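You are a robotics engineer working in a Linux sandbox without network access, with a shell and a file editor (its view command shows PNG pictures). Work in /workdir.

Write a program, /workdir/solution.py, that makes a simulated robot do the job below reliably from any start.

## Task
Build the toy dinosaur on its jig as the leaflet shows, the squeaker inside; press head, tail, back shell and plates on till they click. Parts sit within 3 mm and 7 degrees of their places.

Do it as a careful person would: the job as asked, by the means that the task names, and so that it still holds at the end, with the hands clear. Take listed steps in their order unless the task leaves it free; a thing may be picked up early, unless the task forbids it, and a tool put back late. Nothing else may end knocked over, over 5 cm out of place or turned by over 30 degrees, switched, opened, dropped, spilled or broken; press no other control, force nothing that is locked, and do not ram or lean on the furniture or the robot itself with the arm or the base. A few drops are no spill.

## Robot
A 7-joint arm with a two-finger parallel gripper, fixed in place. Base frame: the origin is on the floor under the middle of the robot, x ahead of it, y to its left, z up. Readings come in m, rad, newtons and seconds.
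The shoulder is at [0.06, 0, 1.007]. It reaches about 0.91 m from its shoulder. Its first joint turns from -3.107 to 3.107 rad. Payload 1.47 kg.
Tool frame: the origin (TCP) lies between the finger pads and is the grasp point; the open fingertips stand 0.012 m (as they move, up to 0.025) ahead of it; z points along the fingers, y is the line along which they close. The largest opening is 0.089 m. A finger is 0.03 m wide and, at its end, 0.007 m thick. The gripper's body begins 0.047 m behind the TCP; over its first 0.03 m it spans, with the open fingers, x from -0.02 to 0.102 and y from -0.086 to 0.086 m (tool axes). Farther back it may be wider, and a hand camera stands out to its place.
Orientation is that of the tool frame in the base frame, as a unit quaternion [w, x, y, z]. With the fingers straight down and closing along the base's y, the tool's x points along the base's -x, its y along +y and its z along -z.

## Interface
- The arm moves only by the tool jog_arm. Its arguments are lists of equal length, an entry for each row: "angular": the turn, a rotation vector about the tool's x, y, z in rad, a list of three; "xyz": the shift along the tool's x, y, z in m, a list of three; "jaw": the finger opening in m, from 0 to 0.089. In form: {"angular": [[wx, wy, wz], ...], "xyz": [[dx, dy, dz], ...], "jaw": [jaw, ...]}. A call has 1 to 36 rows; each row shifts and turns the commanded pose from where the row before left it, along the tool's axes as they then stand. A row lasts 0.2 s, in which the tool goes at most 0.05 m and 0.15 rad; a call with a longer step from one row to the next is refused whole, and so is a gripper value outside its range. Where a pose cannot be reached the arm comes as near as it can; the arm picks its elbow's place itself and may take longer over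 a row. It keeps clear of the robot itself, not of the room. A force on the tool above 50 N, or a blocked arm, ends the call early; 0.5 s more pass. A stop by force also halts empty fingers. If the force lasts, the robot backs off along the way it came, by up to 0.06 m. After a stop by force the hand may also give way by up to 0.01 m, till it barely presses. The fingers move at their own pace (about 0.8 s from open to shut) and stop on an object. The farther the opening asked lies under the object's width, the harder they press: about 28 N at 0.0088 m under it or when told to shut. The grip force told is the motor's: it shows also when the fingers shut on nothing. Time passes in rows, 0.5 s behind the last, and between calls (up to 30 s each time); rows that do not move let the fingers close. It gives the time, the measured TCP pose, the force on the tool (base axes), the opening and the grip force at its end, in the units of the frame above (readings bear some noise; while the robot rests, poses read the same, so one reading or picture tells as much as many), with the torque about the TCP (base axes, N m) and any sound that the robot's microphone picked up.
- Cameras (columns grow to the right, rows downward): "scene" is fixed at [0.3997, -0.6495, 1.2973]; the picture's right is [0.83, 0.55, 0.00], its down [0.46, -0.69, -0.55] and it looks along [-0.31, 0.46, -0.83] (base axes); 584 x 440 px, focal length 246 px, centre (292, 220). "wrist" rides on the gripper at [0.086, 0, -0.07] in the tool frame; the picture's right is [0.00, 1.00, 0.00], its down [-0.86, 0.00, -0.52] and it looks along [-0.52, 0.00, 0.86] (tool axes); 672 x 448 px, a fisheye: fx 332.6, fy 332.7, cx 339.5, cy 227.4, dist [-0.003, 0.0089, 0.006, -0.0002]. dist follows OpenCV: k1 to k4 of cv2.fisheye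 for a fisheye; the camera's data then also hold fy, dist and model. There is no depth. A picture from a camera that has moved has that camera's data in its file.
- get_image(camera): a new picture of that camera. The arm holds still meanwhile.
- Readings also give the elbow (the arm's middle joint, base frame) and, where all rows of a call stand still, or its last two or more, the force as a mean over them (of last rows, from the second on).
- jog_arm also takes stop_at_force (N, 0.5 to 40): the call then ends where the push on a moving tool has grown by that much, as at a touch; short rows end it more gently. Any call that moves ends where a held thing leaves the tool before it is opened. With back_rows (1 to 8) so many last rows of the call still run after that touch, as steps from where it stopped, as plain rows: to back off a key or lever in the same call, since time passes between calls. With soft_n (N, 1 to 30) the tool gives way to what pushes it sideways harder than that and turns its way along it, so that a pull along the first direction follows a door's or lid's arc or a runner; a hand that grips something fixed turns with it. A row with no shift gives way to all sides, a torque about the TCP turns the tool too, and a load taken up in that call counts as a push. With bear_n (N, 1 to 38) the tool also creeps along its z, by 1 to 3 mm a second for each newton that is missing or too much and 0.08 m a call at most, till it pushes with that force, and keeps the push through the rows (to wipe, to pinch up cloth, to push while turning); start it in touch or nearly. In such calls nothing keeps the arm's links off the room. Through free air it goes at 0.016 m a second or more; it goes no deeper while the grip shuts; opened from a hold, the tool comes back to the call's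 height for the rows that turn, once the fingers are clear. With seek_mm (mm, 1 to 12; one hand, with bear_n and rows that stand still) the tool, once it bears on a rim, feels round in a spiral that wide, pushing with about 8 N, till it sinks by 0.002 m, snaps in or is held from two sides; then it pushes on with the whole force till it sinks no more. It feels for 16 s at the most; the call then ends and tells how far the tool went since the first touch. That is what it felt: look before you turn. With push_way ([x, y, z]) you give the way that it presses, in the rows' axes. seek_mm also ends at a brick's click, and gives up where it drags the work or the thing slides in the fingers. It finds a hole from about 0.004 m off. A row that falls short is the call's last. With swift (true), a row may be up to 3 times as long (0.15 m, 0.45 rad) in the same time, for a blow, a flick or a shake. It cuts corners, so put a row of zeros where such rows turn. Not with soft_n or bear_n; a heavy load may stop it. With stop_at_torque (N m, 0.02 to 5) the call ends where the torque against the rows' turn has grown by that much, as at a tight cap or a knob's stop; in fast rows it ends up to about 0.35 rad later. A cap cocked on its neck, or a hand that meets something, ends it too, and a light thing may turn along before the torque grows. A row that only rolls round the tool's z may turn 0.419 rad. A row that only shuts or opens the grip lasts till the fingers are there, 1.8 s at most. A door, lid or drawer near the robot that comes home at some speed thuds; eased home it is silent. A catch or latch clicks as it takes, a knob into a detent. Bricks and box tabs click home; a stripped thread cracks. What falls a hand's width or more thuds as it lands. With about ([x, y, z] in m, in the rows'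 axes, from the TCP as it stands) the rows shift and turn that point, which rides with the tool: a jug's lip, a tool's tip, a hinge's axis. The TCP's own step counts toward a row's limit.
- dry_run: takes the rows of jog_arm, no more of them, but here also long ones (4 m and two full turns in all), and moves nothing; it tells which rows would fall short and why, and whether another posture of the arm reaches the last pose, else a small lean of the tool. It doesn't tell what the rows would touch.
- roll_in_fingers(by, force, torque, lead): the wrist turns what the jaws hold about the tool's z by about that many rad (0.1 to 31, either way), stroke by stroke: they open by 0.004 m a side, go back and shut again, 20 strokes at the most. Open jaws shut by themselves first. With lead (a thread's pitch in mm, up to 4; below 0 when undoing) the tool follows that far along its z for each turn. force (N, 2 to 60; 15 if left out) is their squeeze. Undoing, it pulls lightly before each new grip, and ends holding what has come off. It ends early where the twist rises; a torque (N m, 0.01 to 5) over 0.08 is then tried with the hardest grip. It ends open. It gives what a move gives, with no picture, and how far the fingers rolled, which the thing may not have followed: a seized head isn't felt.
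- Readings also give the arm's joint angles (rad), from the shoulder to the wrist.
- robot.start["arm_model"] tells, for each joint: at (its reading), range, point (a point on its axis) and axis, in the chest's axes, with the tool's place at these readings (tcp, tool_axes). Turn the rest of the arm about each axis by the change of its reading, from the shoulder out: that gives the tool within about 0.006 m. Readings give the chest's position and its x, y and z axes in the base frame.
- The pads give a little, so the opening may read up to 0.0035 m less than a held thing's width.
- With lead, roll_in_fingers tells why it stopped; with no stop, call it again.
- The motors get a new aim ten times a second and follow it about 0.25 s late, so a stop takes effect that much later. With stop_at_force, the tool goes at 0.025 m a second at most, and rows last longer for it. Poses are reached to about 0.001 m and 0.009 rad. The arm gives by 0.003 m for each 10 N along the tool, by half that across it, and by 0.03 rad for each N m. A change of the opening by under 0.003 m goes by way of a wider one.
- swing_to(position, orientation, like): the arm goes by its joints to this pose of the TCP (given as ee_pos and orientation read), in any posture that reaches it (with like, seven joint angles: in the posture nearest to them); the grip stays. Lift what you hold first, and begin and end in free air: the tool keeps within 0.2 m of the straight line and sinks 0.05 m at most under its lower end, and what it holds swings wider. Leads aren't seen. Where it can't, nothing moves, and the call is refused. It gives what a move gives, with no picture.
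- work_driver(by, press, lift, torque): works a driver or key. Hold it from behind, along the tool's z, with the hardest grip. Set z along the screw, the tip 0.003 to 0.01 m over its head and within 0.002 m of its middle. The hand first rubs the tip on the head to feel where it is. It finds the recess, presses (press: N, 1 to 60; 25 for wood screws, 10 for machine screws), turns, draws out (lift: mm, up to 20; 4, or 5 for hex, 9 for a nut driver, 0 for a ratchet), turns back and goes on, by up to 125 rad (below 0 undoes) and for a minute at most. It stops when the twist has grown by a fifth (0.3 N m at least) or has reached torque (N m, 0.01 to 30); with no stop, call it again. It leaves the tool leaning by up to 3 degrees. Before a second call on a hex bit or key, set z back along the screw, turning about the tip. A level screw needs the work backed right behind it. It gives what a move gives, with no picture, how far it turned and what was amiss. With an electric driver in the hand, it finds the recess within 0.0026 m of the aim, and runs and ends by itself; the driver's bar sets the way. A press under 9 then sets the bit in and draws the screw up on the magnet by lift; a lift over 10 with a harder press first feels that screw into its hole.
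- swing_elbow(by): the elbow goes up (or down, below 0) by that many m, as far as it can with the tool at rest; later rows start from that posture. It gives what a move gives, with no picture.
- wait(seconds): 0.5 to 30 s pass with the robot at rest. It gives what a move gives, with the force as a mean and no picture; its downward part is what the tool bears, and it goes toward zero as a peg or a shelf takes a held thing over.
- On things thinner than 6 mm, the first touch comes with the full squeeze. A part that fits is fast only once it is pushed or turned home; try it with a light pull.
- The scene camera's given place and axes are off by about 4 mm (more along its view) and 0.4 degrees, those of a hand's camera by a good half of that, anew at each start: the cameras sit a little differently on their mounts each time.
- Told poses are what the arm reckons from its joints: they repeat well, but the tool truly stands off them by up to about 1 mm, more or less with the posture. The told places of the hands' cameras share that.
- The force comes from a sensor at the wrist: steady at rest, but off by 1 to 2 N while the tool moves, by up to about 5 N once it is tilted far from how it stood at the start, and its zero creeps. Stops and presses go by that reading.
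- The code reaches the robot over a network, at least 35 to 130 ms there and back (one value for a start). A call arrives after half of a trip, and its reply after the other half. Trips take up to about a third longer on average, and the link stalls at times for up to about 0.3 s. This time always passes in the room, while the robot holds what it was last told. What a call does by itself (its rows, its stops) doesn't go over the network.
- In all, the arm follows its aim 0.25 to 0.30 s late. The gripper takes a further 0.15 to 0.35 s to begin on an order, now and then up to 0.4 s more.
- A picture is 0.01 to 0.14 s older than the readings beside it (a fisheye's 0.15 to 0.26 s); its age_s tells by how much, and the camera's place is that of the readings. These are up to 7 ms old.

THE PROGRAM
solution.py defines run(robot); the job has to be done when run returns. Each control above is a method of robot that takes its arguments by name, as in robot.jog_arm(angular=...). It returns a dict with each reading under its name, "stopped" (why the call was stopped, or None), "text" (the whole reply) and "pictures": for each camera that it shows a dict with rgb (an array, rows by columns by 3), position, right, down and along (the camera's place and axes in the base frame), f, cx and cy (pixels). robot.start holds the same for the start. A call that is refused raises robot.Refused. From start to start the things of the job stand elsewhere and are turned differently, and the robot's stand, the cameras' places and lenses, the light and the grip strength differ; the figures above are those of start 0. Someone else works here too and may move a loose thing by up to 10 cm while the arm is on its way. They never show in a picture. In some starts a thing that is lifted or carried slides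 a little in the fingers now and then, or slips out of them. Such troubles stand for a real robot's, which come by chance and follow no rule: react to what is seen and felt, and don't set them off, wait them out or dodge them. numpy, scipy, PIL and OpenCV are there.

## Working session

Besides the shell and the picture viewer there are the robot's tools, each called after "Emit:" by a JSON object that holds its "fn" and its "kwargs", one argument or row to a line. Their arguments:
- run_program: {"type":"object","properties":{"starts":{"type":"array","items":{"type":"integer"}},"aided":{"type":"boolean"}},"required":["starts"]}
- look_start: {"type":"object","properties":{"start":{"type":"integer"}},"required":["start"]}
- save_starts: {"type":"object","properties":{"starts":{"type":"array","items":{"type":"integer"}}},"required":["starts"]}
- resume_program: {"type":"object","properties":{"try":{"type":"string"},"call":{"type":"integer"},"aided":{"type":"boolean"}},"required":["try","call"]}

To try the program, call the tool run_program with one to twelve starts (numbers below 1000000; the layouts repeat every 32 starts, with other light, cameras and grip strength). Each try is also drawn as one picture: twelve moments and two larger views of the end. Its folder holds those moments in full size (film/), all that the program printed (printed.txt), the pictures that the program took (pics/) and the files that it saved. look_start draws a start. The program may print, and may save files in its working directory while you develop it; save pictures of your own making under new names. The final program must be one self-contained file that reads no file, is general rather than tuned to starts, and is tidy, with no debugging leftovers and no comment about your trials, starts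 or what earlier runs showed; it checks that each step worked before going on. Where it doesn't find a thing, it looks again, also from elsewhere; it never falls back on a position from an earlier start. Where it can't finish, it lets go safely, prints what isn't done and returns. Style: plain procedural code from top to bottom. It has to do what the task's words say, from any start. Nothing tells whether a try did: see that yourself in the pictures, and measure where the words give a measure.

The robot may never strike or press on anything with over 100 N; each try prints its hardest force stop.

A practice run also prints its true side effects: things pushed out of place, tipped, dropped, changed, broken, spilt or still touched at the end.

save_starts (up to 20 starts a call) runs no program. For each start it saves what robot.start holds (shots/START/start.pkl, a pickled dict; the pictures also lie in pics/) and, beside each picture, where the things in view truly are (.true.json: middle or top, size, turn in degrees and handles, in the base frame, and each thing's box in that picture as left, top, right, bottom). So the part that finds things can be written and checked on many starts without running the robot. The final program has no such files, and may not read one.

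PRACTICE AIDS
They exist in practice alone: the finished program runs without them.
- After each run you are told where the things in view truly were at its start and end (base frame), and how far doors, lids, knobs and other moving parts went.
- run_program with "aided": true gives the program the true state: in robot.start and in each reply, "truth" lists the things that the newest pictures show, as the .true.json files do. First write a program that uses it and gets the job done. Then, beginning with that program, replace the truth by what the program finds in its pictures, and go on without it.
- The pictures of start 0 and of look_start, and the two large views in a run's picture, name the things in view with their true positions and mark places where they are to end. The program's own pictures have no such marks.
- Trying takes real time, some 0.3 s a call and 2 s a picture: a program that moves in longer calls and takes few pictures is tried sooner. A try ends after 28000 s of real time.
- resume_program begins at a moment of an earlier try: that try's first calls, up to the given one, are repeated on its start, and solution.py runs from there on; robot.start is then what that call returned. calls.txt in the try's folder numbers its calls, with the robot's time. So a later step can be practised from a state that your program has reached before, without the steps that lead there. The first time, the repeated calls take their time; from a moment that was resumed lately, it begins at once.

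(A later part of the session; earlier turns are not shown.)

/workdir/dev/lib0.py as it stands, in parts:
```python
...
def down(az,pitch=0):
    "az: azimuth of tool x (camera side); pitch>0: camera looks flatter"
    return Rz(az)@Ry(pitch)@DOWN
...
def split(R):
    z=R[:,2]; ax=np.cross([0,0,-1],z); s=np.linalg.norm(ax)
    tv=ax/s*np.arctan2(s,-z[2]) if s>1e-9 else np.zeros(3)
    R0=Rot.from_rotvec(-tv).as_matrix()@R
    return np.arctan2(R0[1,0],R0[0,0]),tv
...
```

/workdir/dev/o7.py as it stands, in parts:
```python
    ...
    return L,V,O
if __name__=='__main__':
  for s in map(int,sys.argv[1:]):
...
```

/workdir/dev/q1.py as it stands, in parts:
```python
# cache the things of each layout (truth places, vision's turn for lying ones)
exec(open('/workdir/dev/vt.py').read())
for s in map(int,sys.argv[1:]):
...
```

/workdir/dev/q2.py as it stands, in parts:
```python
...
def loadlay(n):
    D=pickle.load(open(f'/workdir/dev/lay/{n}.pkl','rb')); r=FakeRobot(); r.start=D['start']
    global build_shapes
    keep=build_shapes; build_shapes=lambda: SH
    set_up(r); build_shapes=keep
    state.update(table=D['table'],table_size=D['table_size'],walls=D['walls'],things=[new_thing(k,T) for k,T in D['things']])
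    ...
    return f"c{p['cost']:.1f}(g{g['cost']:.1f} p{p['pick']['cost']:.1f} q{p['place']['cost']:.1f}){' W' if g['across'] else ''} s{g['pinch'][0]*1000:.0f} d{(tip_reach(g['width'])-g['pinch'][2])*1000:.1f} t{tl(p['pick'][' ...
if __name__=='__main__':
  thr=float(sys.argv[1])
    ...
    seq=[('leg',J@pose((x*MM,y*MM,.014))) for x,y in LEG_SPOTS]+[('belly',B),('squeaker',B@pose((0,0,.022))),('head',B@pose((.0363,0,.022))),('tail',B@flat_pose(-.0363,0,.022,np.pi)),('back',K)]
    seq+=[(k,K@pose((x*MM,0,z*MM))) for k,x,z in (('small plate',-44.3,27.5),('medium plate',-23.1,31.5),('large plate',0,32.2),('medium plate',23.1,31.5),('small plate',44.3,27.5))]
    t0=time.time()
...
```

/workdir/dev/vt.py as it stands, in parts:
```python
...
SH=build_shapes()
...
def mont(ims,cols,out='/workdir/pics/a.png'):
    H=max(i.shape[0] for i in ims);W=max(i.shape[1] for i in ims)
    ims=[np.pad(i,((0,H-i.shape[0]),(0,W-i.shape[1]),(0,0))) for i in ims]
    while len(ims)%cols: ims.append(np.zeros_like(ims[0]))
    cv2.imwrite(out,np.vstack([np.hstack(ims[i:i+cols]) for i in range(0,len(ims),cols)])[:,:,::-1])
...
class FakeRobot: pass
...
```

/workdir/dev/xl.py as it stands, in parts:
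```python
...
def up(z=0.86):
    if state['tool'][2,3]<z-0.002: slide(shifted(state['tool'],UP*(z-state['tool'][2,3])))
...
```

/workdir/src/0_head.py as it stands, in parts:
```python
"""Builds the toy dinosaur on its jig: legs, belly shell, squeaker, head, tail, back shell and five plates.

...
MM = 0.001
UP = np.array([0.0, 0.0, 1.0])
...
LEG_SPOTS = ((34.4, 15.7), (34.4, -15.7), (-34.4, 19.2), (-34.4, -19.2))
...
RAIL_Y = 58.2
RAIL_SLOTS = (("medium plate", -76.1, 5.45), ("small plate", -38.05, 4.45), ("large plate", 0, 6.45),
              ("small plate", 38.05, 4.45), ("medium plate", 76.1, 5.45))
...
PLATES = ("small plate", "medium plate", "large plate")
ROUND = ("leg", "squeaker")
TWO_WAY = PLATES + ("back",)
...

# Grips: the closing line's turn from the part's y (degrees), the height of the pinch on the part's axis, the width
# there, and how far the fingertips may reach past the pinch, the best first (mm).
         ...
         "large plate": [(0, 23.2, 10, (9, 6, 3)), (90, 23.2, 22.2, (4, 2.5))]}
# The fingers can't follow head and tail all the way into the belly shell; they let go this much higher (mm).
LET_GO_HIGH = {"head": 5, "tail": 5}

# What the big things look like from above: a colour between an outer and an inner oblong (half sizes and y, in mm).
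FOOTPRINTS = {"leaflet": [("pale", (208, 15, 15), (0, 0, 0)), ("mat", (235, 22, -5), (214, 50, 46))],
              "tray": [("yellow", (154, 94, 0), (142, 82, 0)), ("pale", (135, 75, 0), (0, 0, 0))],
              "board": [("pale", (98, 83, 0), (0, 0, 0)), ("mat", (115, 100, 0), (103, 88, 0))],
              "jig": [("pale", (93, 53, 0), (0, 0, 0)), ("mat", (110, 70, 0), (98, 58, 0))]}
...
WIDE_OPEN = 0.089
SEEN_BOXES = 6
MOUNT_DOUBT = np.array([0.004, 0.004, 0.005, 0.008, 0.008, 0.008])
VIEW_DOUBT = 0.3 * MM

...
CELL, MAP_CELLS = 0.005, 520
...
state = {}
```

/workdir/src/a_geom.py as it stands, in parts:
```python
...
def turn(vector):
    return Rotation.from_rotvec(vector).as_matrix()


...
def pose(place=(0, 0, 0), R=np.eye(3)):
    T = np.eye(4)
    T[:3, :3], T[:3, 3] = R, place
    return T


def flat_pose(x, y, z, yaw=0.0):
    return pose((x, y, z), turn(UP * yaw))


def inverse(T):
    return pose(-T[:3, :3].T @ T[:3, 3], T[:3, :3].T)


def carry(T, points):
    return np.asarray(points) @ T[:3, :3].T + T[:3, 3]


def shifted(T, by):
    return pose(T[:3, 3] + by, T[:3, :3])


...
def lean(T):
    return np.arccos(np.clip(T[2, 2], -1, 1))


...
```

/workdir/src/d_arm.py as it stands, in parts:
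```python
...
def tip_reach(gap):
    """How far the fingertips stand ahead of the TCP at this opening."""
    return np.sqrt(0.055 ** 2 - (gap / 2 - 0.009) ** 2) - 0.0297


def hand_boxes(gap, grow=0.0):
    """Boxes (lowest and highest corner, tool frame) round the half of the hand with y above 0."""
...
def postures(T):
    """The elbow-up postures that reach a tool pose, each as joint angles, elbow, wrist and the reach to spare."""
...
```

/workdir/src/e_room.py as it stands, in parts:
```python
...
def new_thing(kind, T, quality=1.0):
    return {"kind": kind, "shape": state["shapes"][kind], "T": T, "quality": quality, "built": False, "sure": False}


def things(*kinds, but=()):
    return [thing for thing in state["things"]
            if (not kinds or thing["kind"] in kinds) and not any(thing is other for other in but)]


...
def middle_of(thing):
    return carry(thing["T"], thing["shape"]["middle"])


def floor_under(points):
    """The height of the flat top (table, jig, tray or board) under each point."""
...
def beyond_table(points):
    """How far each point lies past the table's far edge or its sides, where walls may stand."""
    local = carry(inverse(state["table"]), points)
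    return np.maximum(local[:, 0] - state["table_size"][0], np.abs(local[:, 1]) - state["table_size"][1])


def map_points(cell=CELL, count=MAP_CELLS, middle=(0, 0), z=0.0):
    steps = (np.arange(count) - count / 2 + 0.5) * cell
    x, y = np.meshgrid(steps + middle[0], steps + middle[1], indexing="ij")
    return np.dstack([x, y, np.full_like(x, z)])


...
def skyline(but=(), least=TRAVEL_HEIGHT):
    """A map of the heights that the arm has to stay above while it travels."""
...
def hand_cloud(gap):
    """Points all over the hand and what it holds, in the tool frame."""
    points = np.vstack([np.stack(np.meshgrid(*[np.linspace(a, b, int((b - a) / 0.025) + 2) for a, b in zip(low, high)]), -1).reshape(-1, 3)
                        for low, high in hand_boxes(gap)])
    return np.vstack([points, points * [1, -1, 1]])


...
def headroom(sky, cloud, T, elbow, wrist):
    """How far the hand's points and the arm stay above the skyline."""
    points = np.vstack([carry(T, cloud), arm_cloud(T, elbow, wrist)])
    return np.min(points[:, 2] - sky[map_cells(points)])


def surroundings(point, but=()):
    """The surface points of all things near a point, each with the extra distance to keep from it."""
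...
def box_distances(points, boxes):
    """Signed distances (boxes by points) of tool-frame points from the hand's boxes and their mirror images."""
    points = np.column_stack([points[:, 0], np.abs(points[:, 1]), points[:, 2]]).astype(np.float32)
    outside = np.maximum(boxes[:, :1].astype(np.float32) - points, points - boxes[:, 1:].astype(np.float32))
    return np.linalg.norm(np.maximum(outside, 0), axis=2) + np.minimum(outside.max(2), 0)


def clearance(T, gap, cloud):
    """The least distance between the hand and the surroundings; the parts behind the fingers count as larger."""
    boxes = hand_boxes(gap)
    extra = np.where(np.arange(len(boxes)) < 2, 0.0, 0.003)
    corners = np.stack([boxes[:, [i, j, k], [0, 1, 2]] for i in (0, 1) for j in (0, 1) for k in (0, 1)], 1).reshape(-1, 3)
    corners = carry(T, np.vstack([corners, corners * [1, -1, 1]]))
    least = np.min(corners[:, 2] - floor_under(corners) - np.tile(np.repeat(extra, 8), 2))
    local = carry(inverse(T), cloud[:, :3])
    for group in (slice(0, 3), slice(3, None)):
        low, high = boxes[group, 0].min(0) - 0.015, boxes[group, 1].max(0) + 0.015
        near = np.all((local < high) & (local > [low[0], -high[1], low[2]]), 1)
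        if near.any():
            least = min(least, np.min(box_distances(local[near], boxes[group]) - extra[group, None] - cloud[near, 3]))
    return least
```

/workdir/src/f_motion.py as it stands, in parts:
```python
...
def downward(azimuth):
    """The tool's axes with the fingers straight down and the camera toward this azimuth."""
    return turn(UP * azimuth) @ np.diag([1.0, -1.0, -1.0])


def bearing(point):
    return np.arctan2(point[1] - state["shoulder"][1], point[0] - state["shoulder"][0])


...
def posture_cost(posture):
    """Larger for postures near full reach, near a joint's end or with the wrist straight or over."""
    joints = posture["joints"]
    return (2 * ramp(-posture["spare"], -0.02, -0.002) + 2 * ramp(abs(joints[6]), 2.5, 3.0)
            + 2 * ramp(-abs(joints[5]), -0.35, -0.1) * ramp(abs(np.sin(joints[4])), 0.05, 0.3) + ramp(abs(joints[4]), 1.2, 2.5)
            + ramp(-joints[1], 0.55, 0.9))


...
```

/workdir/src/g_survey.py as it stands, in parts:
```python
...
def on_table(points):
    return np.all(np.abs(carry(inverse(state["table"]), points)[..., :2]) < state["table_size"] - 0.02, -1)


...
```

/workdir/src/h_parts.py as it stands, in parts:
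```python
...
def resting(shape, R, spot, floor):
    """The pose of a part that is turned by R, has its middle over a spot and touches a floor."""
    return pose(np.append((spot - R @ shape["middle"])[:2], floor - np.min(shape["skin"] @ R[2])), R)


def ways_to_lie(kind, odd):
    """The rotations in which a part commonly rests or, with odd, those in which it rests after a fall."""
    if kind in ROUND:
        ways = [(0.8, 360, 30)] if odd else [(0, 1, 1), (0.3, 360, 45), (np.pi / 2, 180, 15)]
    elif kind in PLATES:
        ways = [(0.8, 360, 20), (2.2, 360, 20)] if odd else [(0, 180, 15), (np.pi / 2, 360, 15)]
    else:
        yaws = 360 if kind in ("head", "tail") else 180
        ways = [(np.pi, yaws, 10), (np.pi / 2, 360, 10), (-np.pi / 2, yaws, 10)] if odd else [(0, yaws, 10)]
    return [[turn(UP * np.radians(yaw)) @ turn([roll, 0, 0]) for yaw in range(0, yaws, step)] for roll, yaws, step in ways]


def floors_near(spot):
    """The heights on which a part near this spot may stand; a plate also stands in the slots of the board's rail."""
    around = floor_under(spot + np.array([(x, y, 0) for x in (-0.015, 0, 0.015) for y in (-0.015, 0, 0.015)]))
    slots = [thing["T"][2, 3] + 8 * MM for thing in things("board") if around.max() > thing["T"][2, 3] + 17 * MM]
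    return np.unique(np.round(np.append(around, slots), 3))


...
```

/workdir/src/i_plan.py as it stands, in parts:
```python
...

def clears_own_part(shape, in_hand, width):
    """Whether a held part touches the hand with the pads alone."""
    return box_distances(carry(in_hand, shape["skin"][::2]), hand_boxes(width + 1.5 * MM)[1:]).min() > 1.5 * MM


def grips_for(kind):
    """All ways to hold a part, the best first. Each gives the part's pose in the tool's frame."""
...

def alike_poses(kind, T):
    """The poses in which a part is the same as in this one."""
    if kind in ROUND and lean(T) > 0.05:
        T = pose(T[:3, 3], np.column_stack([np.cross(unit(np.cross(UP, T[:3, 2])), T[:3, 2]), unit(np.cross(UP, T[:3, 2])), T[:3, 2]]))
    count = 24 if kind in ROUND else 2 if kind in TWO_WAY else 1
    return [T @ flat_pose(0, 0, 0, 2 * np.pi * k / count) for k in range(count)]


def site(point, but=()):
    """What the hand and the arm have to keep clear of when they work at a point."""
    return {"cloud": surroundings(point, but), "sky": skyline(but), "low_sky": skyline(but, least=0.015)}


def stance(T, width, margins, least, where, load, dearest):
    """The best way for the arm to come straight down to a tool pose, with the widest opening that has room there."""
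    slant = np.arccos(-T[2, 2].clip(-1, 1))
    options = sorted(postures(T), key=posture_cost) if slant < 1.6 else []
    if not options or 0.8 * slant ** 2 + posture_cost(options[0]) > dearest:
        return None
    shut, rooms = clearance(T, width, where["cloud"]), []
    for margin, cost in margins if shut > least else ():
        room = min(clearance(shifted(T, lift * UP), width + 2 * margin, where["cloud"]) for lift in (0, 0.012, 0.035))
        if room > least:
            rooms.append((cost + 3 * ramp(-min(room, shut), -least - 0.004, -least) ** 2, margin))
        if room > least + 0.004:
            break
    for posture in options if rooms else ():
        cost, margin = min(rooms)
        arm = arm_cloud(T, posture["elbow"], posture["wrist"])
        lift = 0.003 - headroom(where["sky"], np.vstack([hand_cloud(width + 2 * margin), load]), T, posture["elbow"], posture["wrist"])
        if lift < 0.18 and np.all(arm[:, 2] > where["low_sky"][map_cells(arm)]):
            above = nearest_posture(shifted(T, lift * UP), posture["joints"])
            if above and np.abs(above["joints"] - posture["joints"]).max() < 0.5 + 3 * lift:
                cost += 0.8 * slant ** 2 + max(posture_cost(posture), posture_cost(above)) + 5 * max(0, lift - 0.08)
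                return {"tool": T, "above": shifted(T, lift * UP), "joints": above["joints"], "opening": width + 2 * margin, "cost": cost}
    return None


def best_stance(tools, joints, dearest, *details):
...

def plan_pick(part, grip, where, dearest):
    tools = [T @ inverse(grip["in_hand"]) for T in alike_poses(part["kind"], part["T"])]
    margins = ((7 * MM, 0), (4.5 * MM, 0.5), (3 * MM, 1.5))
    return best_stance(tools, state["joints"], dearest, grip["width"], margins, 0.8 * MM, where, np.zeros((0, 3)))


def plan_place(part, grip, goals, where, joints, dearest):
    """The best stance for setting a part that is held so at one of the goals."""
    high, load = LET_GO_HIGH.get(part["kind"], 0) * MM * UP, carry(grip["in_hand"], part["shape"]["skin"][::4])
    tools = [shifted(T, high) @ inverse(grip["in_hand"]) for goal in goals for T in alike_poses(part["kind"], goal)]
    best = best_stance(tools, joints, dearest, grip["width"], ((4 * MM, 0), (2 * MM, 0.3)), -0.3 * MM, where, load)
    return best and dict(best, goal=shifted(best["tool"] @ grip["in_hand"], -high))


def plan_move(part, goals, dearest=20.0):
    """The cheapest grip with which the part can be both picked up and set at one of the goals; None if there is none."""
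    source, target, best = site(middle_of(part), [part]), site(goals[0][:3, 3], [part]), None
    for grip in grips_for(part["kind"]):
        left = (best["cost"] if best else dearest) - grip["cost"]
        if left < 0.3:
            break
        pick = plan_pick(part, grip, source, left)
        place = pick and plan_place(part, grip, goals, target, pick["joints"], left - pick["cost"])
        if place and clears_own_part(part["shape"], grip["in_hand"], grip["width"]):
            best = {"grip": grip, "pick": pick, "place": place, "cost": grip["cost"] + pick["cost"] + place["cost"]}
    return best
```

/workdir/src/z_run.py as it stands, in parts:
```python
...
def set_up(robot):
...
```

```bash
cd /workdir && cat > dev/q3.py <<'E'
exec(open('/workdir/dev/q2.py').read().split("if __name__")[0])
def top(c,name,size=0.16):
    im=np.zeros((320,320,3),np.uint8)+60
    for t in sorted(things(),key=lambda t:t['kind'] not in FOOTPRINTS):
        P=carry(t['T'],t['shape']['skin']); P=P[np.argsort(P[:,2])]
        col={'teal':(0,200,200),'red':(255,60,60),'black':(255,150,0),'cream':(255,240,200),'yellow':(200,200,0),None:(200,200,200)}[t['shape']['colour']]
        uv=((P[:,:2]-c[:2])/size*320+160).astype(int)
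        for (u,v),z in zip(uv,P[:,2]): cv2.circle(im,(int(u),319-int(v)),2,tuple(float(x*np.clip(0.4+(z-0.74)*30,0,1)) for x in col),-1)
    b=bearing(c); cv2.arrowedLine(im,(30,290),(int(30+25*np.cos(b)),int(290-25*np.sin(b))),(255,255,255),2)
    cv2.putText(im,name,(4,14),0,0.45,(255,255,255)); return im
ims=[]
for n,k,r in ((4,'head',.42),(13,'tail',.4),(18,'head',.58),(24,'tail',.35),(29,'head',.49),(25,'tail',.81),(18,'back',.75),(8,'leg',.5),(5,'small plate',.51),(17,'medium plate',.74),(27,'small plate',.73),(0,'small plate',.76)):
    loadlay(n); part=min(things(k),key=lambda t:abs(np.hypot(middle_of(t)[0]-.06,middle_of(t)[1])-r)); c=middle_of(part)
    src=site(c,[part]); ok=[g for g in grips_for(k) if plan_pick(part,g,src,20)] if k not in ROUND else []
    print(n,k,len(ok),[(g['across'],round(g['pinch'][0]*1000),round(np.degrees(np.arccos(-g['in_hand'][2,2].clip(-1,1))))) for g in ok[:6]])
    ims.append(top(c,f'{n} {k}'))
mont(ims,4)
E
python3 dev/q3.py
```

```text
4 head 0 []
13 tail 0 []
18 head 0 []
24 tail 0 []
29 head 0 []
25 tail 0 []
18 back 0 []
8 leg 0 []
5 small plate 356 [(False, 0, 0), (False, 0, 15), (False, 0, 15), (False, 3, 0), (False, -3, 0), (False, 3, 15)]
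17 medium plate 103 [(True, 0, 15), (True, 0, 15), (True, 3, 15), (True, -3, 15), (True, 3, 15), (True, -3, 15)]
27 small plate 63 [(True, 0, 15), (True, 3, 15), (True, -3, 15), (True, 0, 30), (True, 6, 15), (True, -6, 15)]
0 small plate 71 [(True, 0, 15), (True, 3, 15), (True, -3, 15), (True, 0, 30), (True, 6, 15), (True, -6, 15)]
```

View /workdir/pics/a.png

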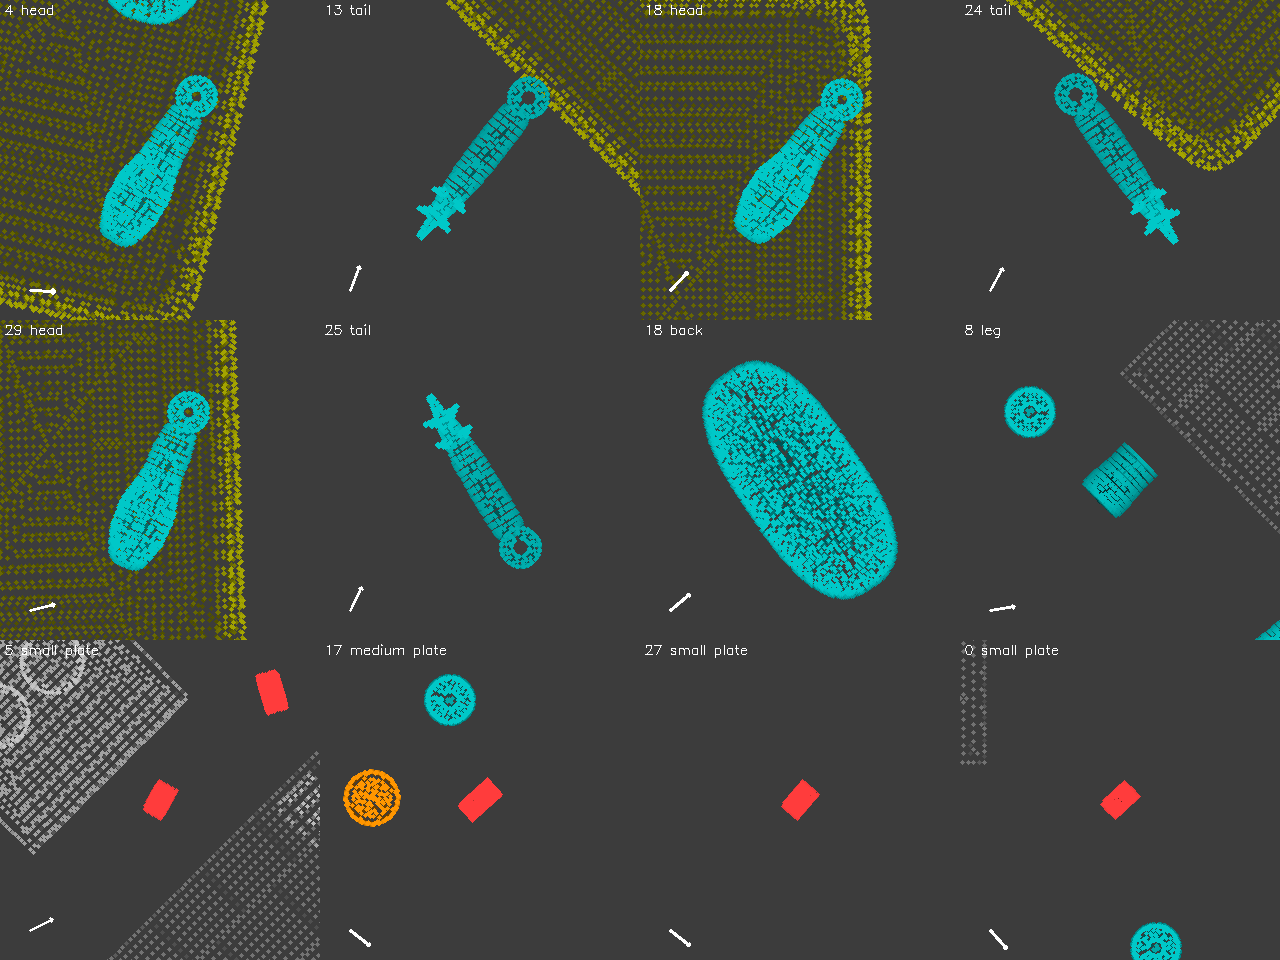

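```bash
cd /workdir && python3 - <<'E'
p='src/0_head.py'; s=open(p).read()
a=s.index("# Grips: the closing"); b=s.index("# The fingers can't follow")
s=s[:a]+'''# Grips: a cost, the closing line's turn about the part's z and x (degrees), the x and z of the pinch, the width there,
# and how far the fingertips may reach past the pinch, the best first (mm).
GRIPS = {
    "leg": [(0, 0, 0, 0, 20, 22.5, (8, 5, 3)), (4, 0, 90, 0, 14, 28, (5,))],
    "squeaker": [(0, 0, 0, 0, 18, 25.8, (6, 4.5, 3)), (4, 0, 90, 0, 12.5, 25, (5,))],
    "belly": [(0, 0, 0, 0, 33, 58.6, (9, 6, 3))] + [(4, 0, roll, 0, 29, 60, (7, 4)) for roll in (-20, -10, 10, 20)],
    "back": [(0, 0, 0, 0, 14, 59, (6, 4, 2))] + [(4, 0, roll, 0, 13, 60, (5, 3)) for roll in (-14, -8, 8, 14)],
    "head": [(0, 0, 0, 0, 11, 18.3, (5, 3, 1.5)), (2, 0, 0, 53, 14, 27, (9, 6, 3))]
            + [(4, 0, roll, 53, 14, 27.4, (6, 3)) for roll in (-20, -10, 10, 20)],
    "tail": [(0, 0, 0, 0, 11, 18.6, (5, 3, 1.5)), (2, 0, 0, 42, 8, 15, (5, 3))]
            + [(4, 0, roll, 42, 8, 15.2, (3, 1.5)) for roll in (-10, 10)] + [(4, spin, 0, 0, 11, 18.8, (5, 3)) for spin in (-20, 20)],
    "small plate": [(0, 0, 0, 0, 17.6, 10, (5, 3.6, 2.5)), (2.5, 90, 0, 0, 17.6, 15.8, (4, 2.5))],
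    "medium plate": [(0, 0, 0, 0, 20.4, 10, (7, 5, 3)), (2.5, 90, 0, 0, 20.4, 19.2, (4, 2.5))],
    "large plate": [(0, 0, 0, 0, 23.2, 10, (9, 6, 3)), (2.5, 90, 0, 0, 23.2, 22.2, (4, 2.5))],
}
'''+s[b:]
s=s.replace('''# The fingers can't follow head and tail all the way into the belly shell; they let go this much higher (mm).
LET_GO_HIGH = {"head": 5, "tail": 5}''','''# The fingers can't follow head and tail all the way into the belly shell; they may let go this much higher.
LET_GO_HIGH = 5 * MM''')
open(p,'w').write(s)

p='src/e_room.py'; s=open(p).read()
a=s.index("def clearance(")
s=s[:a]+'''def floor_room(T, gap):
    """How far the hand stays above the flat tops; the parts behind the fingers count as larger."""
    corners = hand_boxes(gap)[:, np.array(list(np.ndindex(2, 2, 2))), [0, 1, 2]].reshape(-1, 3)
    corners = carry(T, np.vstack([corners, corners * [1, -1, 1]]))
    return np.min((corners[:, 2] - floor_under(corners)).reshape(2, -1, 8) - HAND_SLACK[:, None])


def clearance(T, gap, cloud):
    """The least distance between the hand and its surroundings."""
    boxes, least, local = hand_boxes(gap), floor_room(T, gap), carry(inverse(T), cloud[:, :3])
    for group in (slice(0, 3), slice(3, None)):
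        low, high = boxes[group, 0].min(0) - 0.015, boxes[group, 1].max(0) + 0.015
        near = np.all((local < high) & (local > [low[0], -high[1], low[2]]), 1)
        if near.any():
            least = min(least, np.min(box_distances(local[near], boxes[group]) - HAND_SLACK[group, None] - cloud[near, 3]))
    return least
'''
open(p,'w').write(s)
p='src/0_head.py'; s=open(p).read()
s=s.replace("SEEN_BOXES = 6\n","SEEN_BOXES = 6\nHAND_SLACK = np.array([0, 0] + [3] * 10) * MM\n")
open(p,'w').write(s)

p='src/h_parts.py'; s=open(p).read()
a=s.index("def ways_to_lie("); b=s.index("def floors_near")
s=s[:a]+'''def ways_to_lie(kind, odd):
    """The rotations in which a part commonly rests or, with odd, those in which it rests after a fall."""
    if kind in ROUND:
        ways = [(46, 0, 360, 30)] if odd else [(0, 0, 1, 1), (17, 0, 360, 45), (90, 0, 180, 15)]
    elif kind in PLATES:
        ways = ([(0, 111, 360, 15), (45, 0, 360, 20), (125, 0, 360, 20)] if odd else
                [(0, 0, 180, 15), (90, 0, 360, 15), (0, 76.5, 360, 15)])
    else:
        yaws = 360 if kind in ("head", "tail") else 180
        ways = [(180, 0, yaws, 10), (90, 0, 360, 10), (-90, 0, yaws, 10)] if odd else [(0, 0, yaws, 10)]
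    return [[turn(UP * np.radians(yaw)) @ turn(np.radians([roll, pitch, 0])) for yaw in range(0, yaws, step)]
            for roll, pitch, yaws, step in ways]


'''+s[b:]
open(p,'w').write(s)

p='src/i_plan.py'; s=open(p).read()
a=s.index("def clears_own_part"); b=s.index("def alike_poses")
s=s[:a]+'''def clears_own_part(shape, grip):
    """Whether a held part touches the hand with the pads alone."""
    distances = box_distances(carry(grip["in_hand"], shape["skin"][::2]), hand_boxes(grip["width"] + 3 * MM))
    return distances[0].min() > 0 and distances[1:].min() > 2 * MM


def grips_for(kind):
    """All ways to hold a part, the best first. Each gives the part's pose in the tool's frame."""
    found = []
    for cost, spin, roll, x, z, width, depths in GRIPS[kind]:
        for flip in (0,) if kind in ROUND + TWO_WAY and not roll else (0, 180):
            for tilt in range(-90, 91, 15):
                axes = Rotation.from_euler("XZY", [roll, spin + flip, tilt], degrees=True).as_matrix() @ downward(0)
                for rank, depth in enumerate(depths):
                    for side in (0, 3, -3, 5.5, -5.5, 8, -8, 10, -10, 12, -12):
                        pinch = np.array([side * MM, 0, tip_reach(width * MM) - depth * MM])
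                        found.append({"in_hand": pose(pinch - axes.T @ [x * MM, 0, z * MM], axes.T), "width": width * MM, "pinch": pinch,
                                      "style": cost, "cost": cost + 0.7 * (tilt / 45) ** 2 + 0.5 * rank + 1.5 * (side / 12) ** 2})
    return sorted(found, key=lambda grip: grip["cost"])


'''+s[b:]
s=s.replace("options = sorted(postures(T), key=posture_cost) if slant < 1.6 else []","options = sorted(postures(T), key=posture_cost) if slant < 1.6 and floor_room(T, width) > least else []")
a=s.index("def plan_place")
s=s[:a]+'''def plan_place(part, grip, goals, where, joints, dearest):
    """The best stance for setting a part that is held so at one of the goals."""
    high = UP * LET_GO_HIGH * (part["kind"] in ("head", "tail") and grip["style"] == 0)
    tools = [shifted(T, high) @ inverse(grip["in_hand"]) for goal in goals for T in alike_poses(part["kind"], goal)]
    load = carry(grip["in_hand"], part["shape"]["skin"][::4])
    best = best_stance(tools, joints, dearest, grip["width"], ((4 * MM, 0), (2 * MM, 0.3)), -0.3 * MM, where, load)
    return best and dict(best, goal=shifted(best["tool"] @ grip["in_hand"], -high))


def plan_move(part, goals, dearest, picks, styles=np.inf):
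    """The cheapest grip with which the part can be both picked up and set at one of the goals; None if there is none.

    picks keeps the stances for picking the part up from one call to the next.
    """
    source, target, best = site(middle_of(part), [part]), site(goals[0][:3, 3], [part]), None
    for number, grip in enumerate(grips_for(part["kind"])):
        left = dearest - grip["cost"]
        if left < 0.3:
            break
        if grip["style"] <= styles:
            if number not in picks:
                picks[number] = clears_own_part(part["shape"], grip) and plan_pick(part, grip, source, 12)
            pick = picks[number]
            place = pick and plan_place(part, grip, goals, target, pick["joints"], left - pick["cost"])
            if place:
                dearest = grip["cost"] + pick["cost"] + place["cost"]
                best = {"grip": grip, "pick": pick, "place": place, "cost": dearest}
    return best


def free_spot(part):
    """A place on the table in easy reach, with room round it, to set a part down."""
    free = (skyline([part], least=0.015) < state["table_height"] + 0.016).astype(np.uint8)
    grid = map_points(z=state["table_height"])
    room = cv2.distanceTransform(free * on_table(grid).astype(np.uint8), cv2.DIST_L2, 5) * CELL - part["shape"]["radius"]
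    out = np.linalg.norm((grid - state["shoulder"])[..., :2], axis=2)
    liking = np.minimum(room, 0.09) - 0.3 * np.abs(out - 0.45) - 0.03 * np.linalg.norm(grid - middle_of(part), axis=2)
    return grid.reshape(-1, 3)[liking.argmax()]


def stopovers(part):
    """Places where a part can be put down and gripped anew: what is then left to pay, the poses, and what bears it."""
    kind, shape, spot = part["kind"], part["shape"], free_spot(part)
    yaws = [0] if kind in ROUND else bearing(spot) + np.radians(np.arange(0, 180 if kind in TWO_WAY else 360, 30))
    found = [(7 if kind in PLATES else 3, [resting(shape, turn(UP * yaw), spot, spot[2]) for yaw in yaws], [])]
    for board in things("board") if kind in PLATES else ():
        for slot in (board["T"] @ pose(np.array([x, RAIL_Y, 8]) * MM) for fits, x, _ in RAIL_SLOTS if fits == kind):
            taken = any(np.linalg.norm((middle_of(other) - slot[:3, 3])[:2]) < 0.015 for other in things(*PLATES))
            if not taken and np.linalg.norm((slot[:3, 3] - state["shoulder"])[:2]) < 0.71:
                found.insert(0, (4, [slot], [board]))
    if kind in ROUND + PLATES and not part.get("laid"):
        lying = [turn(UP * (bearing(spot) - np.pi / 2 + aside)) @ turn([np.pi / 2, 0, 0]) for aside in (0, -0.6, 0.6)]
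        found.append((7 if kind in ROUND else 12, [resting(shape, R, spot, spot[2]) for R in lying], []))
    return found


def plan_step(part, goals):
    """The next move for a part: straight to a goal or, where that is too hard, to a stopover."""
    picks = {}
    best = plan_move(part, goals, 16, picks, styles=3)
    for left, poses, bearers in stopovers(part) if not best or best["cost"] > 4 else ():
        move = plan_move(part, poses, (best["cost"] if best else 30) - left, picks)
        if move:
            best = dict(move, cost=move["cost"] + left, bearers=bearers)
    return best
'''
open(p,'w').write(s)
E
python3 - <<'E'
exec(open('/workdir/dev/vt.py').read())
for n in range(32):
    f=f'/workdir/dev/lay/{n}.pkl'; D=pickle.load(open(f,'rb')); out=[]
    for k,T in D['things']:
        if k in PLATES and 1.2<lean(T)<1.45 and abs(T[2,0])<0.1:
            c=carry(T,SH[k]['middle']); fl=carry(T,SH[k]['skin'])[:,2].min()
            T=resting(SH[k],T[:3,:3]@turn(UP*np.pi/2),c,fl); print(n,k)
        out.append((k,T))
    D['things']=out; pickle.dump(D,open(f,'wb'))
E
cat > dev/q2.py <<'E'
exec(open('/workdir/dev/vt.py').read())
def loadlay(n):
    D=pickle.load(open(f'/workdir/dev/lay/{n}.pkl','rb')); r=FakeRobot(); r.start=D['start']
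    global build_shapes
    keep=build_shapes; build_shapes=lambda: SH
    set_up(r); build_shapes=keep
    state.update(table=D['table'],table_size=D['table_size'],walls=D['walls'],things=[new_thing(k,T) for k,T in D['things']])
def desc(p):
    if not p: return 'NONE'
    g=p['grip']; tl=lambda T:np.degrees(np.arccos(-T[2,2].clip(-1,1)))
    return f"{'' if 'bearers' not in p else 'RAIL ' if p['bearers'] else 'STAGE%.0f '%np.degrees(lean(p['place']['goal']))}c{p['cost']:.1f}(p{p['pick']['cost']:.1f} q{p['place']['cost']:.1f}) y{g['style']} s{g['pinch'][0]*1000:.0f} d{(tip_reach(g['width'])-g['pinch'][2])*1000:.0f} t{tl(p['pick']['tool']):.0f}/{tl(p['place']['tool']):.0f}"
if __name__=='__main__':
  thr=float(sys.argv[1])
  for n in map(int,sys.argv[2:]):
    loadlay(n); J=things('jig')[0]['T']; B=J@pose((0,0,.0329)); K=B@pose((0,0,.031)); out=[]
    seq=[('leg',J@pose((x*MM,y*MM,.014))) for x,y in LEG_SPOTS]+[('belly',B),('squeaker',B@pose((0,0,.022))),('head',B@pose((.0363,0,.022))),('tail',B@flat_pose(-.0363,0,.022,np.pi)),('back',K)]
    seq+=[(k,K@pose((x*MM,0,z*MM))) for k,x,z in (('small plate',-44.3,27.5),('medium plate',-23.1,31.5),('large plate',0,32.2),('medium plate',23.1,31.5),('small plate',44.3,27.5))]
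    t0=time.time()
    for k,G in seq:
        part=[t for t in things(k) if not t['built']][0]; t1=time.time(); c=middle_of(part); txt=f"{k} r{np.hypot(c[0]-.06,c[1]):.2f} L{np.degrees(lean(part['T'])):.0f}"
        for it in range(4):
            p=plan_step(part,[G]); txt+=' > '+desc(p)
            if not p or 'bearers' not in p: break
            part['T']=p['place']['goal']; part['laid']=lean(part['T'])>1
        if not p or it or p['cost']>thr: out.append(txt+f" {time.time()-t1:.0f}s")
        part.update(T=G,built=True)
    if out: print(n,' | '.join(out).replace(' plate',''),flush=True)
E
(python3 dev/q2.py 4 $(seq 0 15) > /tmp/a.txt 2>&1 &  python3 dev/q2.py 4 $(seq 16 31) > /tmp/b.txt 2>&1; wait); cat /tmp/a.txt /tmp/b.txt
```

```text
3 small plate
15 small plate
17 small plate
0 small r0.76 L0 > RAIL c7.3(p0.2 q0.6) y2.5 s0 d4 t15/15 > c1.6(p0.3 q0.5) y0 s6 d4 t0/0 2s
1 medium r0.71 L90 > STAGE90 c20.6(p2.3 q0.4) y2.5 s-3 d2 t0/0 > RAIL c12.8(p3.6 q0.3) y2.5 s-12 d2 t60/30 > c1.0(p0.5 q0.2) y0 s6 d7 t0/0 3s | small r0.83 L0 > c7.4(p2.9 q1.2) y0 s-10 d2 t60/60 1s
3 small r0.52 L76 > c8.1(p2.4 q1.8) y0 s10 d2 t1/75 1s
4 small r0.85 L0 > c5.8(p1.1 q2.9) y0 s3 d2 t45/45 1s
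5 small r0.51 L0 > c6.9(p0.2 q3.0) y2.5 s-8 d2 t15/15 7s | small r0.83 L0 > RAIL c9.3(p0.3 q1.7) y2.5 s0 d2 t30/30 > c1.5(p0.2 q0.5) y0 s6 d4 t0/0 2s
7 medium r0.85 L0 > NONE 1s
8 leg r0.58 L92 > c8.5(p3.2 q2.2) y0 s-3 d3 t17/75 6s | leg r0.50 L93 > STAGE90 c12.3(p1.3 q0.1) y0 s3 d3 t3/15 > c6.0(p1.1 q1.6) y0 s-6 d3 t15/75 11s | small r0.81 L0 > RAIL c8.8(p0.4 q1.2) y2.5 s0 d2 t30/30 > c1.6(p0.2 q0.5) y0 s6 d4 t0/0 3s
10 medium r0.84 L0 > RAIL c9.3(p0.7 q0.8) y2.5 s-8 d4 t45/45 > c1.1(p0.6 q0.2) y0 s-6 d7 t0/0 3s
13 tail r0.40 L0 > c4.3(p1.8 q0.1) y2 s-6 d5 t0/0 4s | small r0.77 L0 > c6.3(p0.2 q3.0) y2.5 s0 d2 t15/15 2s
15 small r0.68 L76 > c8.9(p2.5 q2.4) y0 s-10 d2 t1/75 1s
17 small r0.46 L76 > c7.8(p2.1 q1.8) y0 s10 d2 t1/75 1s | medium r0.74 L0 > RAIL c6.9(p0.2 q0.2) y2.5 s0 d4 t15/15 > c1.0(p0.5 q0.2) y0 s6 d7 t0/0 2s
18 back r0.75 L0 > STAGE0 c8.8(p1.2 q0.1) y4 s0 d3 t8/8 > c0.8(p0.2 q0.1) y0 s0 d4 t0/0 4s | small r0.43 L90 > c11.4(p0.7 q3.4) y2.5 s12 d2 t0/90 1s | medium r0.54 L90 > STAGE90 c19.4(p0.8 q0.5) y2.5 s6 d2 t0/0 > RAIL c12.8(p3.6 q0.3) y2.5 s-12 d2 t60/30 > c0.9(p0.4 q0.2) y0 s6 d7 t0/0 3s
20 small r0.83 L0 > RAIL c9.9(p1.2 q1.3) y2.5 s3 d2 t30/30 > c1.5(p0.2 q0.5) y0 s-6 d4 t0/0 3s
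21 medium r0.87 L0 > RAIL c11.8(p2.6 q1.3) y2.5 s-8 d4 t45/45 > c1.1(p0.5 q0.2) y0 s-6 d7 t0/0 2s
23 small r0.85 L0 > RAIL c12.8(p2.5 q1.0) y2.5 s-12 d4 t60/60 > c1.6(p0.3 q0.5) y0 s6 d4 t0/0 2s
24 tail r0.35 L0 > STAGE0 c10.8(p3.0 q0.2) y4 s-3 d2 t10/10 > c1.5(p0.1 q1.1) y0 s6 d5 t0/0 9s | small r0.80 L0 > c4.5(p1.0 q1.2) y0 s-10 d5 t60/60 1s
25 leg r0.57 L94 > c7.6(p2.5 q2.1) y0 s-3 d3 t19/75 4s | tail r0.81 L0 > STAGE0 c11.6(p2.8 q0.3) y4 s-8 d3 t30/30 > c1.6(p0.1 q1.2) y0 s6 d5 t0/0 6s | medium r0.83 L0 > c5.2(p1.2 q1.1) y0 s-8 d3 t60/60 2s
26 small r0.66 L90 > STAGE90 c19.1(p0.9 q0.4) y2.5 s0 d2 t0/0 > RAIL c13.8(p3.7 q1.3) y2.5 s-12 d2 t60/30 > c1.6(p0.3 q0.5) y0 s-6 d4 t0/0 3s
27 small r0.73 L0 > RAIL c7.4(p0.2 q0.1) y2.5 s0 d2 t15/15 > c1.5(p0.2 q0.5) y0 s6 d4 t0/0 2s
28 medium r0.69 L90 > STAGE90 c19.3(p0.9 q0.6) y2.5 s0 d2 t0/0 > RAIL c12.9(p3.6 q0.4) y2.5 s-12 d2 t60/30 > c1.0(p0.5 q0.2) y0 s-6 d7 t0/0 4s | small r0.85 L0 > RAIL c10.8(p2.3 q1.0) y2.5 s3 d2 t30/30 > c1.6(p0.3 q0.5) y0 s-6 d4 t0/0 3s
29 medium r0.61 L90 > NONE 1s | small r0.85 L0 > c6.4(p1.2 q3.3) y0 s-8 d4 t45/45 2s
31 medium r0.85 L0 > RAIL c12.4(p2.5 q1.5) y2.5 s-8 d4 t60/60 > c1.0(p0.5 q0.2) y0 s6 d7 t0/0 2s
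```

```bash
cd /workdir && python3 - <<'E'
p='src/0_head.py'; s=open(p).read()
a=s.index("# The fingers can't follow"); b=s.index("# What the big things")
s=s[:a]+'''# Where the fingers can't follow a part all the way in, they may let go higher: heights (mm) and their costs.
LET_GO = {"head": ((5, 0),), "tail": ((5, 0),), "leg": ((0, 0), (2, 1)), "squeaker": ((0, 0), (2, 1)),
          **{plate: ((0, 0), (2, 0.6), (4, 1.4)) for plate in PLATES}}

'''+s[b:]
open(p,'w').write(s)
p='src/i_plan.py'; s=open(p).read()
a=s.index("def plan_place"); b=s.index("def plan_move")
s=s[:a]+'''def plan_place(part, grip, goals, where, joints, dearest):
    """The best stance for setting a part that is held so at one of the goals."""
    load, best = carry(grip["in_hand"], part["shape"]["skin"][::4]), None
    in_socket = goals[0][2, 3] > state["table_height"] + 5 * MM and lean(goals[0]) < 0.2
    for high, cost in LET_GO[part["kind"]] if in_socket and part["kind"] in LET_GO else ((0, 0),):
        tools = [shifted(T, UP * high * MM) @ inverse(grip["in_hand"]) for goal in goals for T in alike_poses(part["kind"], goal)]
        found = best_stance(tools, joints, dearest - cost, grip["width"], ((4 * MM, 0), (2 * MM, 0.3)), -0.3 * MM, where, load)
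        if found:
            dearest = found["cost"] + cost
            best = dict(found, cost=dearest, goal=shifted(found["tool"] @ grip["in_hand"], -UP * high * MM))
    return best


'''+s[b:]
open(p,'w').write(s)
E
cat > dev/q3.py <<'E'
exec(open('/workdir/dev/q2.py').read().split("if __name__")[0])
def top(c,name,size=0.3):
    im=np.zeros((400,400,3),np.uint8)+60
    for t in sorted(things(),key=lambda t:t['kind'] not in FOOTPRINTS):
        P=carry(t['T'],t['shape']['skin']); P=P[np.argsort(P[:,2])]
        col={'teal':(0,200,200),'red':(255,60,60),'black':(255,150,0),'cream':(255,240,200),'yellow':(200,200,0),None:(200,200,200)}[t['shape']['colour']]
        uv=((P[:,:2]-c[:2])/size*400+200).astype(int)
        for (u,v),z in zip(uv,P[:,2]): cv2.circle(im,(int(u),399-int(v)),1,tuple(float(x*np.clip(0.4+(z-0.74)*30,0,1)) for x in col),-1)
    b=bearing(c); cv2.arrowedLine(im,(30,370),(int(30+25*np.cos(b)),int(370-25*np.sin(b))),(255,255,255),2)
    cv2.putText(im,name,(4,14),0,0.45,(255,255,255)); return im
ims=[]
for n,k,r in ((7,'medium plate',.85),(29,'medium plate',.61),(5,'small plate',.51),(24,'tail',.35)):
    loadlay(n); part=min(things(k),key=lambda t:abs(np.hypot(middle_of(t)[0]-.06,middle_of(t)[1])-r)); c=middle_of(part)
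    src=site(c,[part]); ok=[g for g in grips_for(k) if plan_pick(part,g,src,20)] if k not in ROUND else []
    print(n,k,len(ok),[(g['style'],round(g['pinch'][0]*1000),round(np.degrees(np.arccos(-g['in_hand'][2,2].clip(-1,1))))) for g in ok[:6]],beyond_table(c[None]),c,carry(part['T'],part['shape']['skin'])[:,2].min())
    ims.append(top(c,f'{n} {k}'))
mont(ims,4)
E
python3 dev/q3.py; python3 dev/q2.py 4 5 18 3
```

```text
7 medium plate 0 [] [-0.2055] [ 0.673  -0.587   0.7585] 0.7404999999999999
29 medium plate 0 [] [-0.4565] [ 0.571  -0.336   0.7454] 0.7404999999999999
5 small plate 356 [(0, 0, 0), (0, 0, 15), (0, 0, 15), (0, 3, 0), (0, -3, 0), (0, 3, 15)] [-0.4766] [0.524 0.213 0.755] 0.7404999999999999
24 tail 78 [(4, 0, 10), (4, 0, 10), (4, 3, 10), (4, -3, 10), (4, 3, 10), (4, -3, 10)] [-0.4031] [0.232  0.302  0.7535] 0.7404999999999999
5 small r0.51 L0 > c5.4(p0.2 q1.5) y2.5 s-8 d2 t15/15 8s | small r0.83 L0 > RAIL c8.7(p0.3 q1.1) y2.5 s0 d2 t30/30 > c1.5(p0.2 q0.5) y0 s6 d4 t0/0 3s
18 back r0.75 L0 > STAGE0 c8.8(p1.2 q0.1) y4 s0 d3 t8/8 > c0.8(p0.2 q0.1) y0 s0 d4 t0/0 5s | small r0.43 L90 > c10.8(p0.7 q2.7) y2.5 s12 d2 t0/90 1s | medium r0.54 L90 > STAGE90 c19.4(p0.8 q0.5) y2.5 s6 d2 t0/0 > RAIL c12.8(p3.6 q0.3) y2.5 s-12 d2 t60/30 > c0.9(p0.4 q0.2) y0 s6 d7 t0/0 4s
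3 small r0.52 L76 > c8.1(p2.4 q1.8) y0 s10 d2 t1/75 2s
```

View /workdir/pics/a.png

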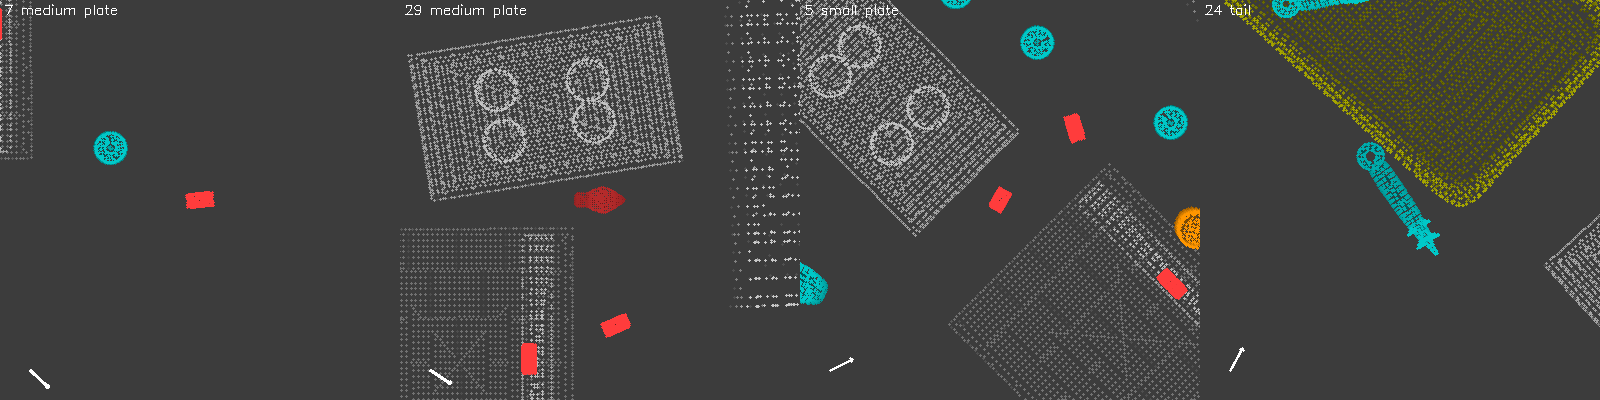

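```bash
cd /workdir && python3 - <<'E'
p='src/0_head.py'; s=open(p).read()
s=s.replace("(2.5, 90, 0, 0, 17.6, 15.8, (4, 2.5))]","(2.5, 90, 0, 0, 17.6, 15.8, (4, 2.5)), (6, 0, 90, 0, 14.5, 29, (3,))]")
s=s.replace("(2.5, 90, 0, 0, 20.4, 19.2, (4, 2.5))]","(2.5, 90, 0, 0, 20.4, 19.2, (4, 2.5)), (6, 0, 90, 0, 18, 36, (3,))]")
s=s.replace("(2.5, 90, 0, 0, 23.2, 22.2, (4, 2.5))]","(2.5, 90, 0, 0, 23.2, 22.2, (4, 2.5)), (6, 0, 90, 0, 21.5, 43, (3,))]")
open(p,'w').write(s)
p='src/i_plan.py'; s=open(p).read()
a=s.index("def plan_pick"); b=s.index("def plan_place")
s=s[:a]+'''def plan_pick(part, grip, where, dearest):
    """The best stance for picking a part up. A standing plate also turns into line between pads that come askew."""
    margins, best = ((7 * MM, 0), (4.5 * MM, 0.5), (3 * MM, 1.5)), None
    askew = [(0, [(0, 0, 0)])]
    if part["kind"] in PLATES and grip["style"] == 0 and lean(part["T"]) < 0.2 and floor_under(part["T"][None, :3, 3])[0] < part["T"][2, 3] + 5 * MM:
        askew += [(2.5, [(0, 0, 0.25), (0, 0, -0.25)]), (5, [(roll, 0, yaw) for roll in (0.2, -0.2) for yaw in (0.25, -0.25)])]
    pinch = pose(carry(inverse(grip["in_hand"]), grip["pinch"]))
    for cost, turns in askew:
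        tools = [T @ pinch @ pose(R=turn(by)) @ inverse(grip["in_hand"] @ pinch) for T in alike_poses(part["kind"], part["T"]) for by in turns]
        found = best_stance(tools, state["joints"], dearest - cost, grip["width"], margins[:1] if cost else margins, 0.8 * MM, where, np.zeros((0, 3)))
        if found:
            dearest = found["cost"] + cost
            best = dict(found, cost=dearest)
    return best


'''+s[b:]
s=s.replace('''    options = sorted(postures(T), key=posture_cost) if slant < 1.6 and floor_room(T, width) > least else []
    if not options or''','''    options = sorted(postures(T), key=posture_cost) if slant < 1.6 and dearest > 0 and floor_room(T, width) > least else []
    if not options or''')
open(p,'w').write(s)
E
cat > /tmp/d.py <<'E'
exec(open('/workdir/dev/q2.py').read().split("if __name__")[0])
loadlay(5); J=things('jig')[0]['T']; B=J@pose((0,0,.0329)); K=B@pose((0,0,.031)); things('back')[0]['T']=K
part=things('small plate')[0]; G=K@pose((-.0443,0,.0275)); w=site(G[:3,3],[part])
for g in grips_for('small plate')[:12]:
    for T in alike_poses('small plate',G):
        tool=T@inverse(g['in_hand']); P=postures(tool)
        print(g['pinch']*1000,round(clearance(tool,g['width'],w['cloud'])*1000,1),[round(headroom(w['sky'],hand_cloud(.02),tool,p['elbow'],p['wrist']),3) for p in P],[round(float(posture_cost(p)),1) for p in P])
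E
python3 /tmp/d.py | head -12; python3 dev/q2.py 4 7 29 0 27
```

```text
[ 0.      0.     20.1544] -0.0 [np.float64(-0.017)] [0.0]
[ 0.      0.     20.1544] -0.0 [np.float64(-0.017)] [0.0]
[ 0.      0.     20.1544] 2.7 [np.float64(-0.017), np.float64(-0.017)] [0.0, 1.0]
[ 0.      0.     20.1544] -2.3 [np.float64(-0.021), np.float64(-0.021)] [1.0, 0.0]
[ 0.      0.     20.1544] -2.3 [np.float64(-0.021), np.float64(-0.021)] [0.0, 1.0]
[ 0.      0.     20.1544] 2.7 [np.float64(-0.017), np.float64(-0.017)] [1.0, 0.0]
[ 3.      0.     20.1544] 0.3 [np.float64(-0.017)] [0.0]
[ 3.      0.     20.1544] -0.6 [np.float64(-0.017)] [0.0]
[-3.      0.     20.1544] -0.6 [np.float64(-0.017)] [0.0]
[-3.      0.     20.1544] 0.3 [np.float64(-0.017)] [0.0]
[ 3.      0.     20.1544] 2.7 [np.float64(-0.017), np.float64(-0.017)] [0.0, 1.0]
[ 3.      0.     20.1544] -2.8 [np.float64(-0.022), np.float64(-0.022)] [1.0, 0.0]
7 medium r0.85 L0 > c8.6(p4.5 q1.1) y0 s-8 d3 t60/60 4s
29 medium r0.61 L90 > STAGE90 c19.8(p1.0 q0.7) y6 s-3 d3 t0/0 > RAIL c12.8(p3.6 q0.3) y2.5 s-12 d2 t60/30 > c1.0(p0.5 q0.2) y0 s6 d7 t0/0 5s | small r0.85 L0 > c6.4(p1.2 q3.3) y0 s-8 d4 t45/45 4s
0 small r0.76 L0 > c6.2(p5.5 q0.3) y0 s6 d5 t20/15 6s
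27 small r0.73 L0 > c4.8(p4.0 q0.4) y0 s-6 d5 t15/15 4s
```

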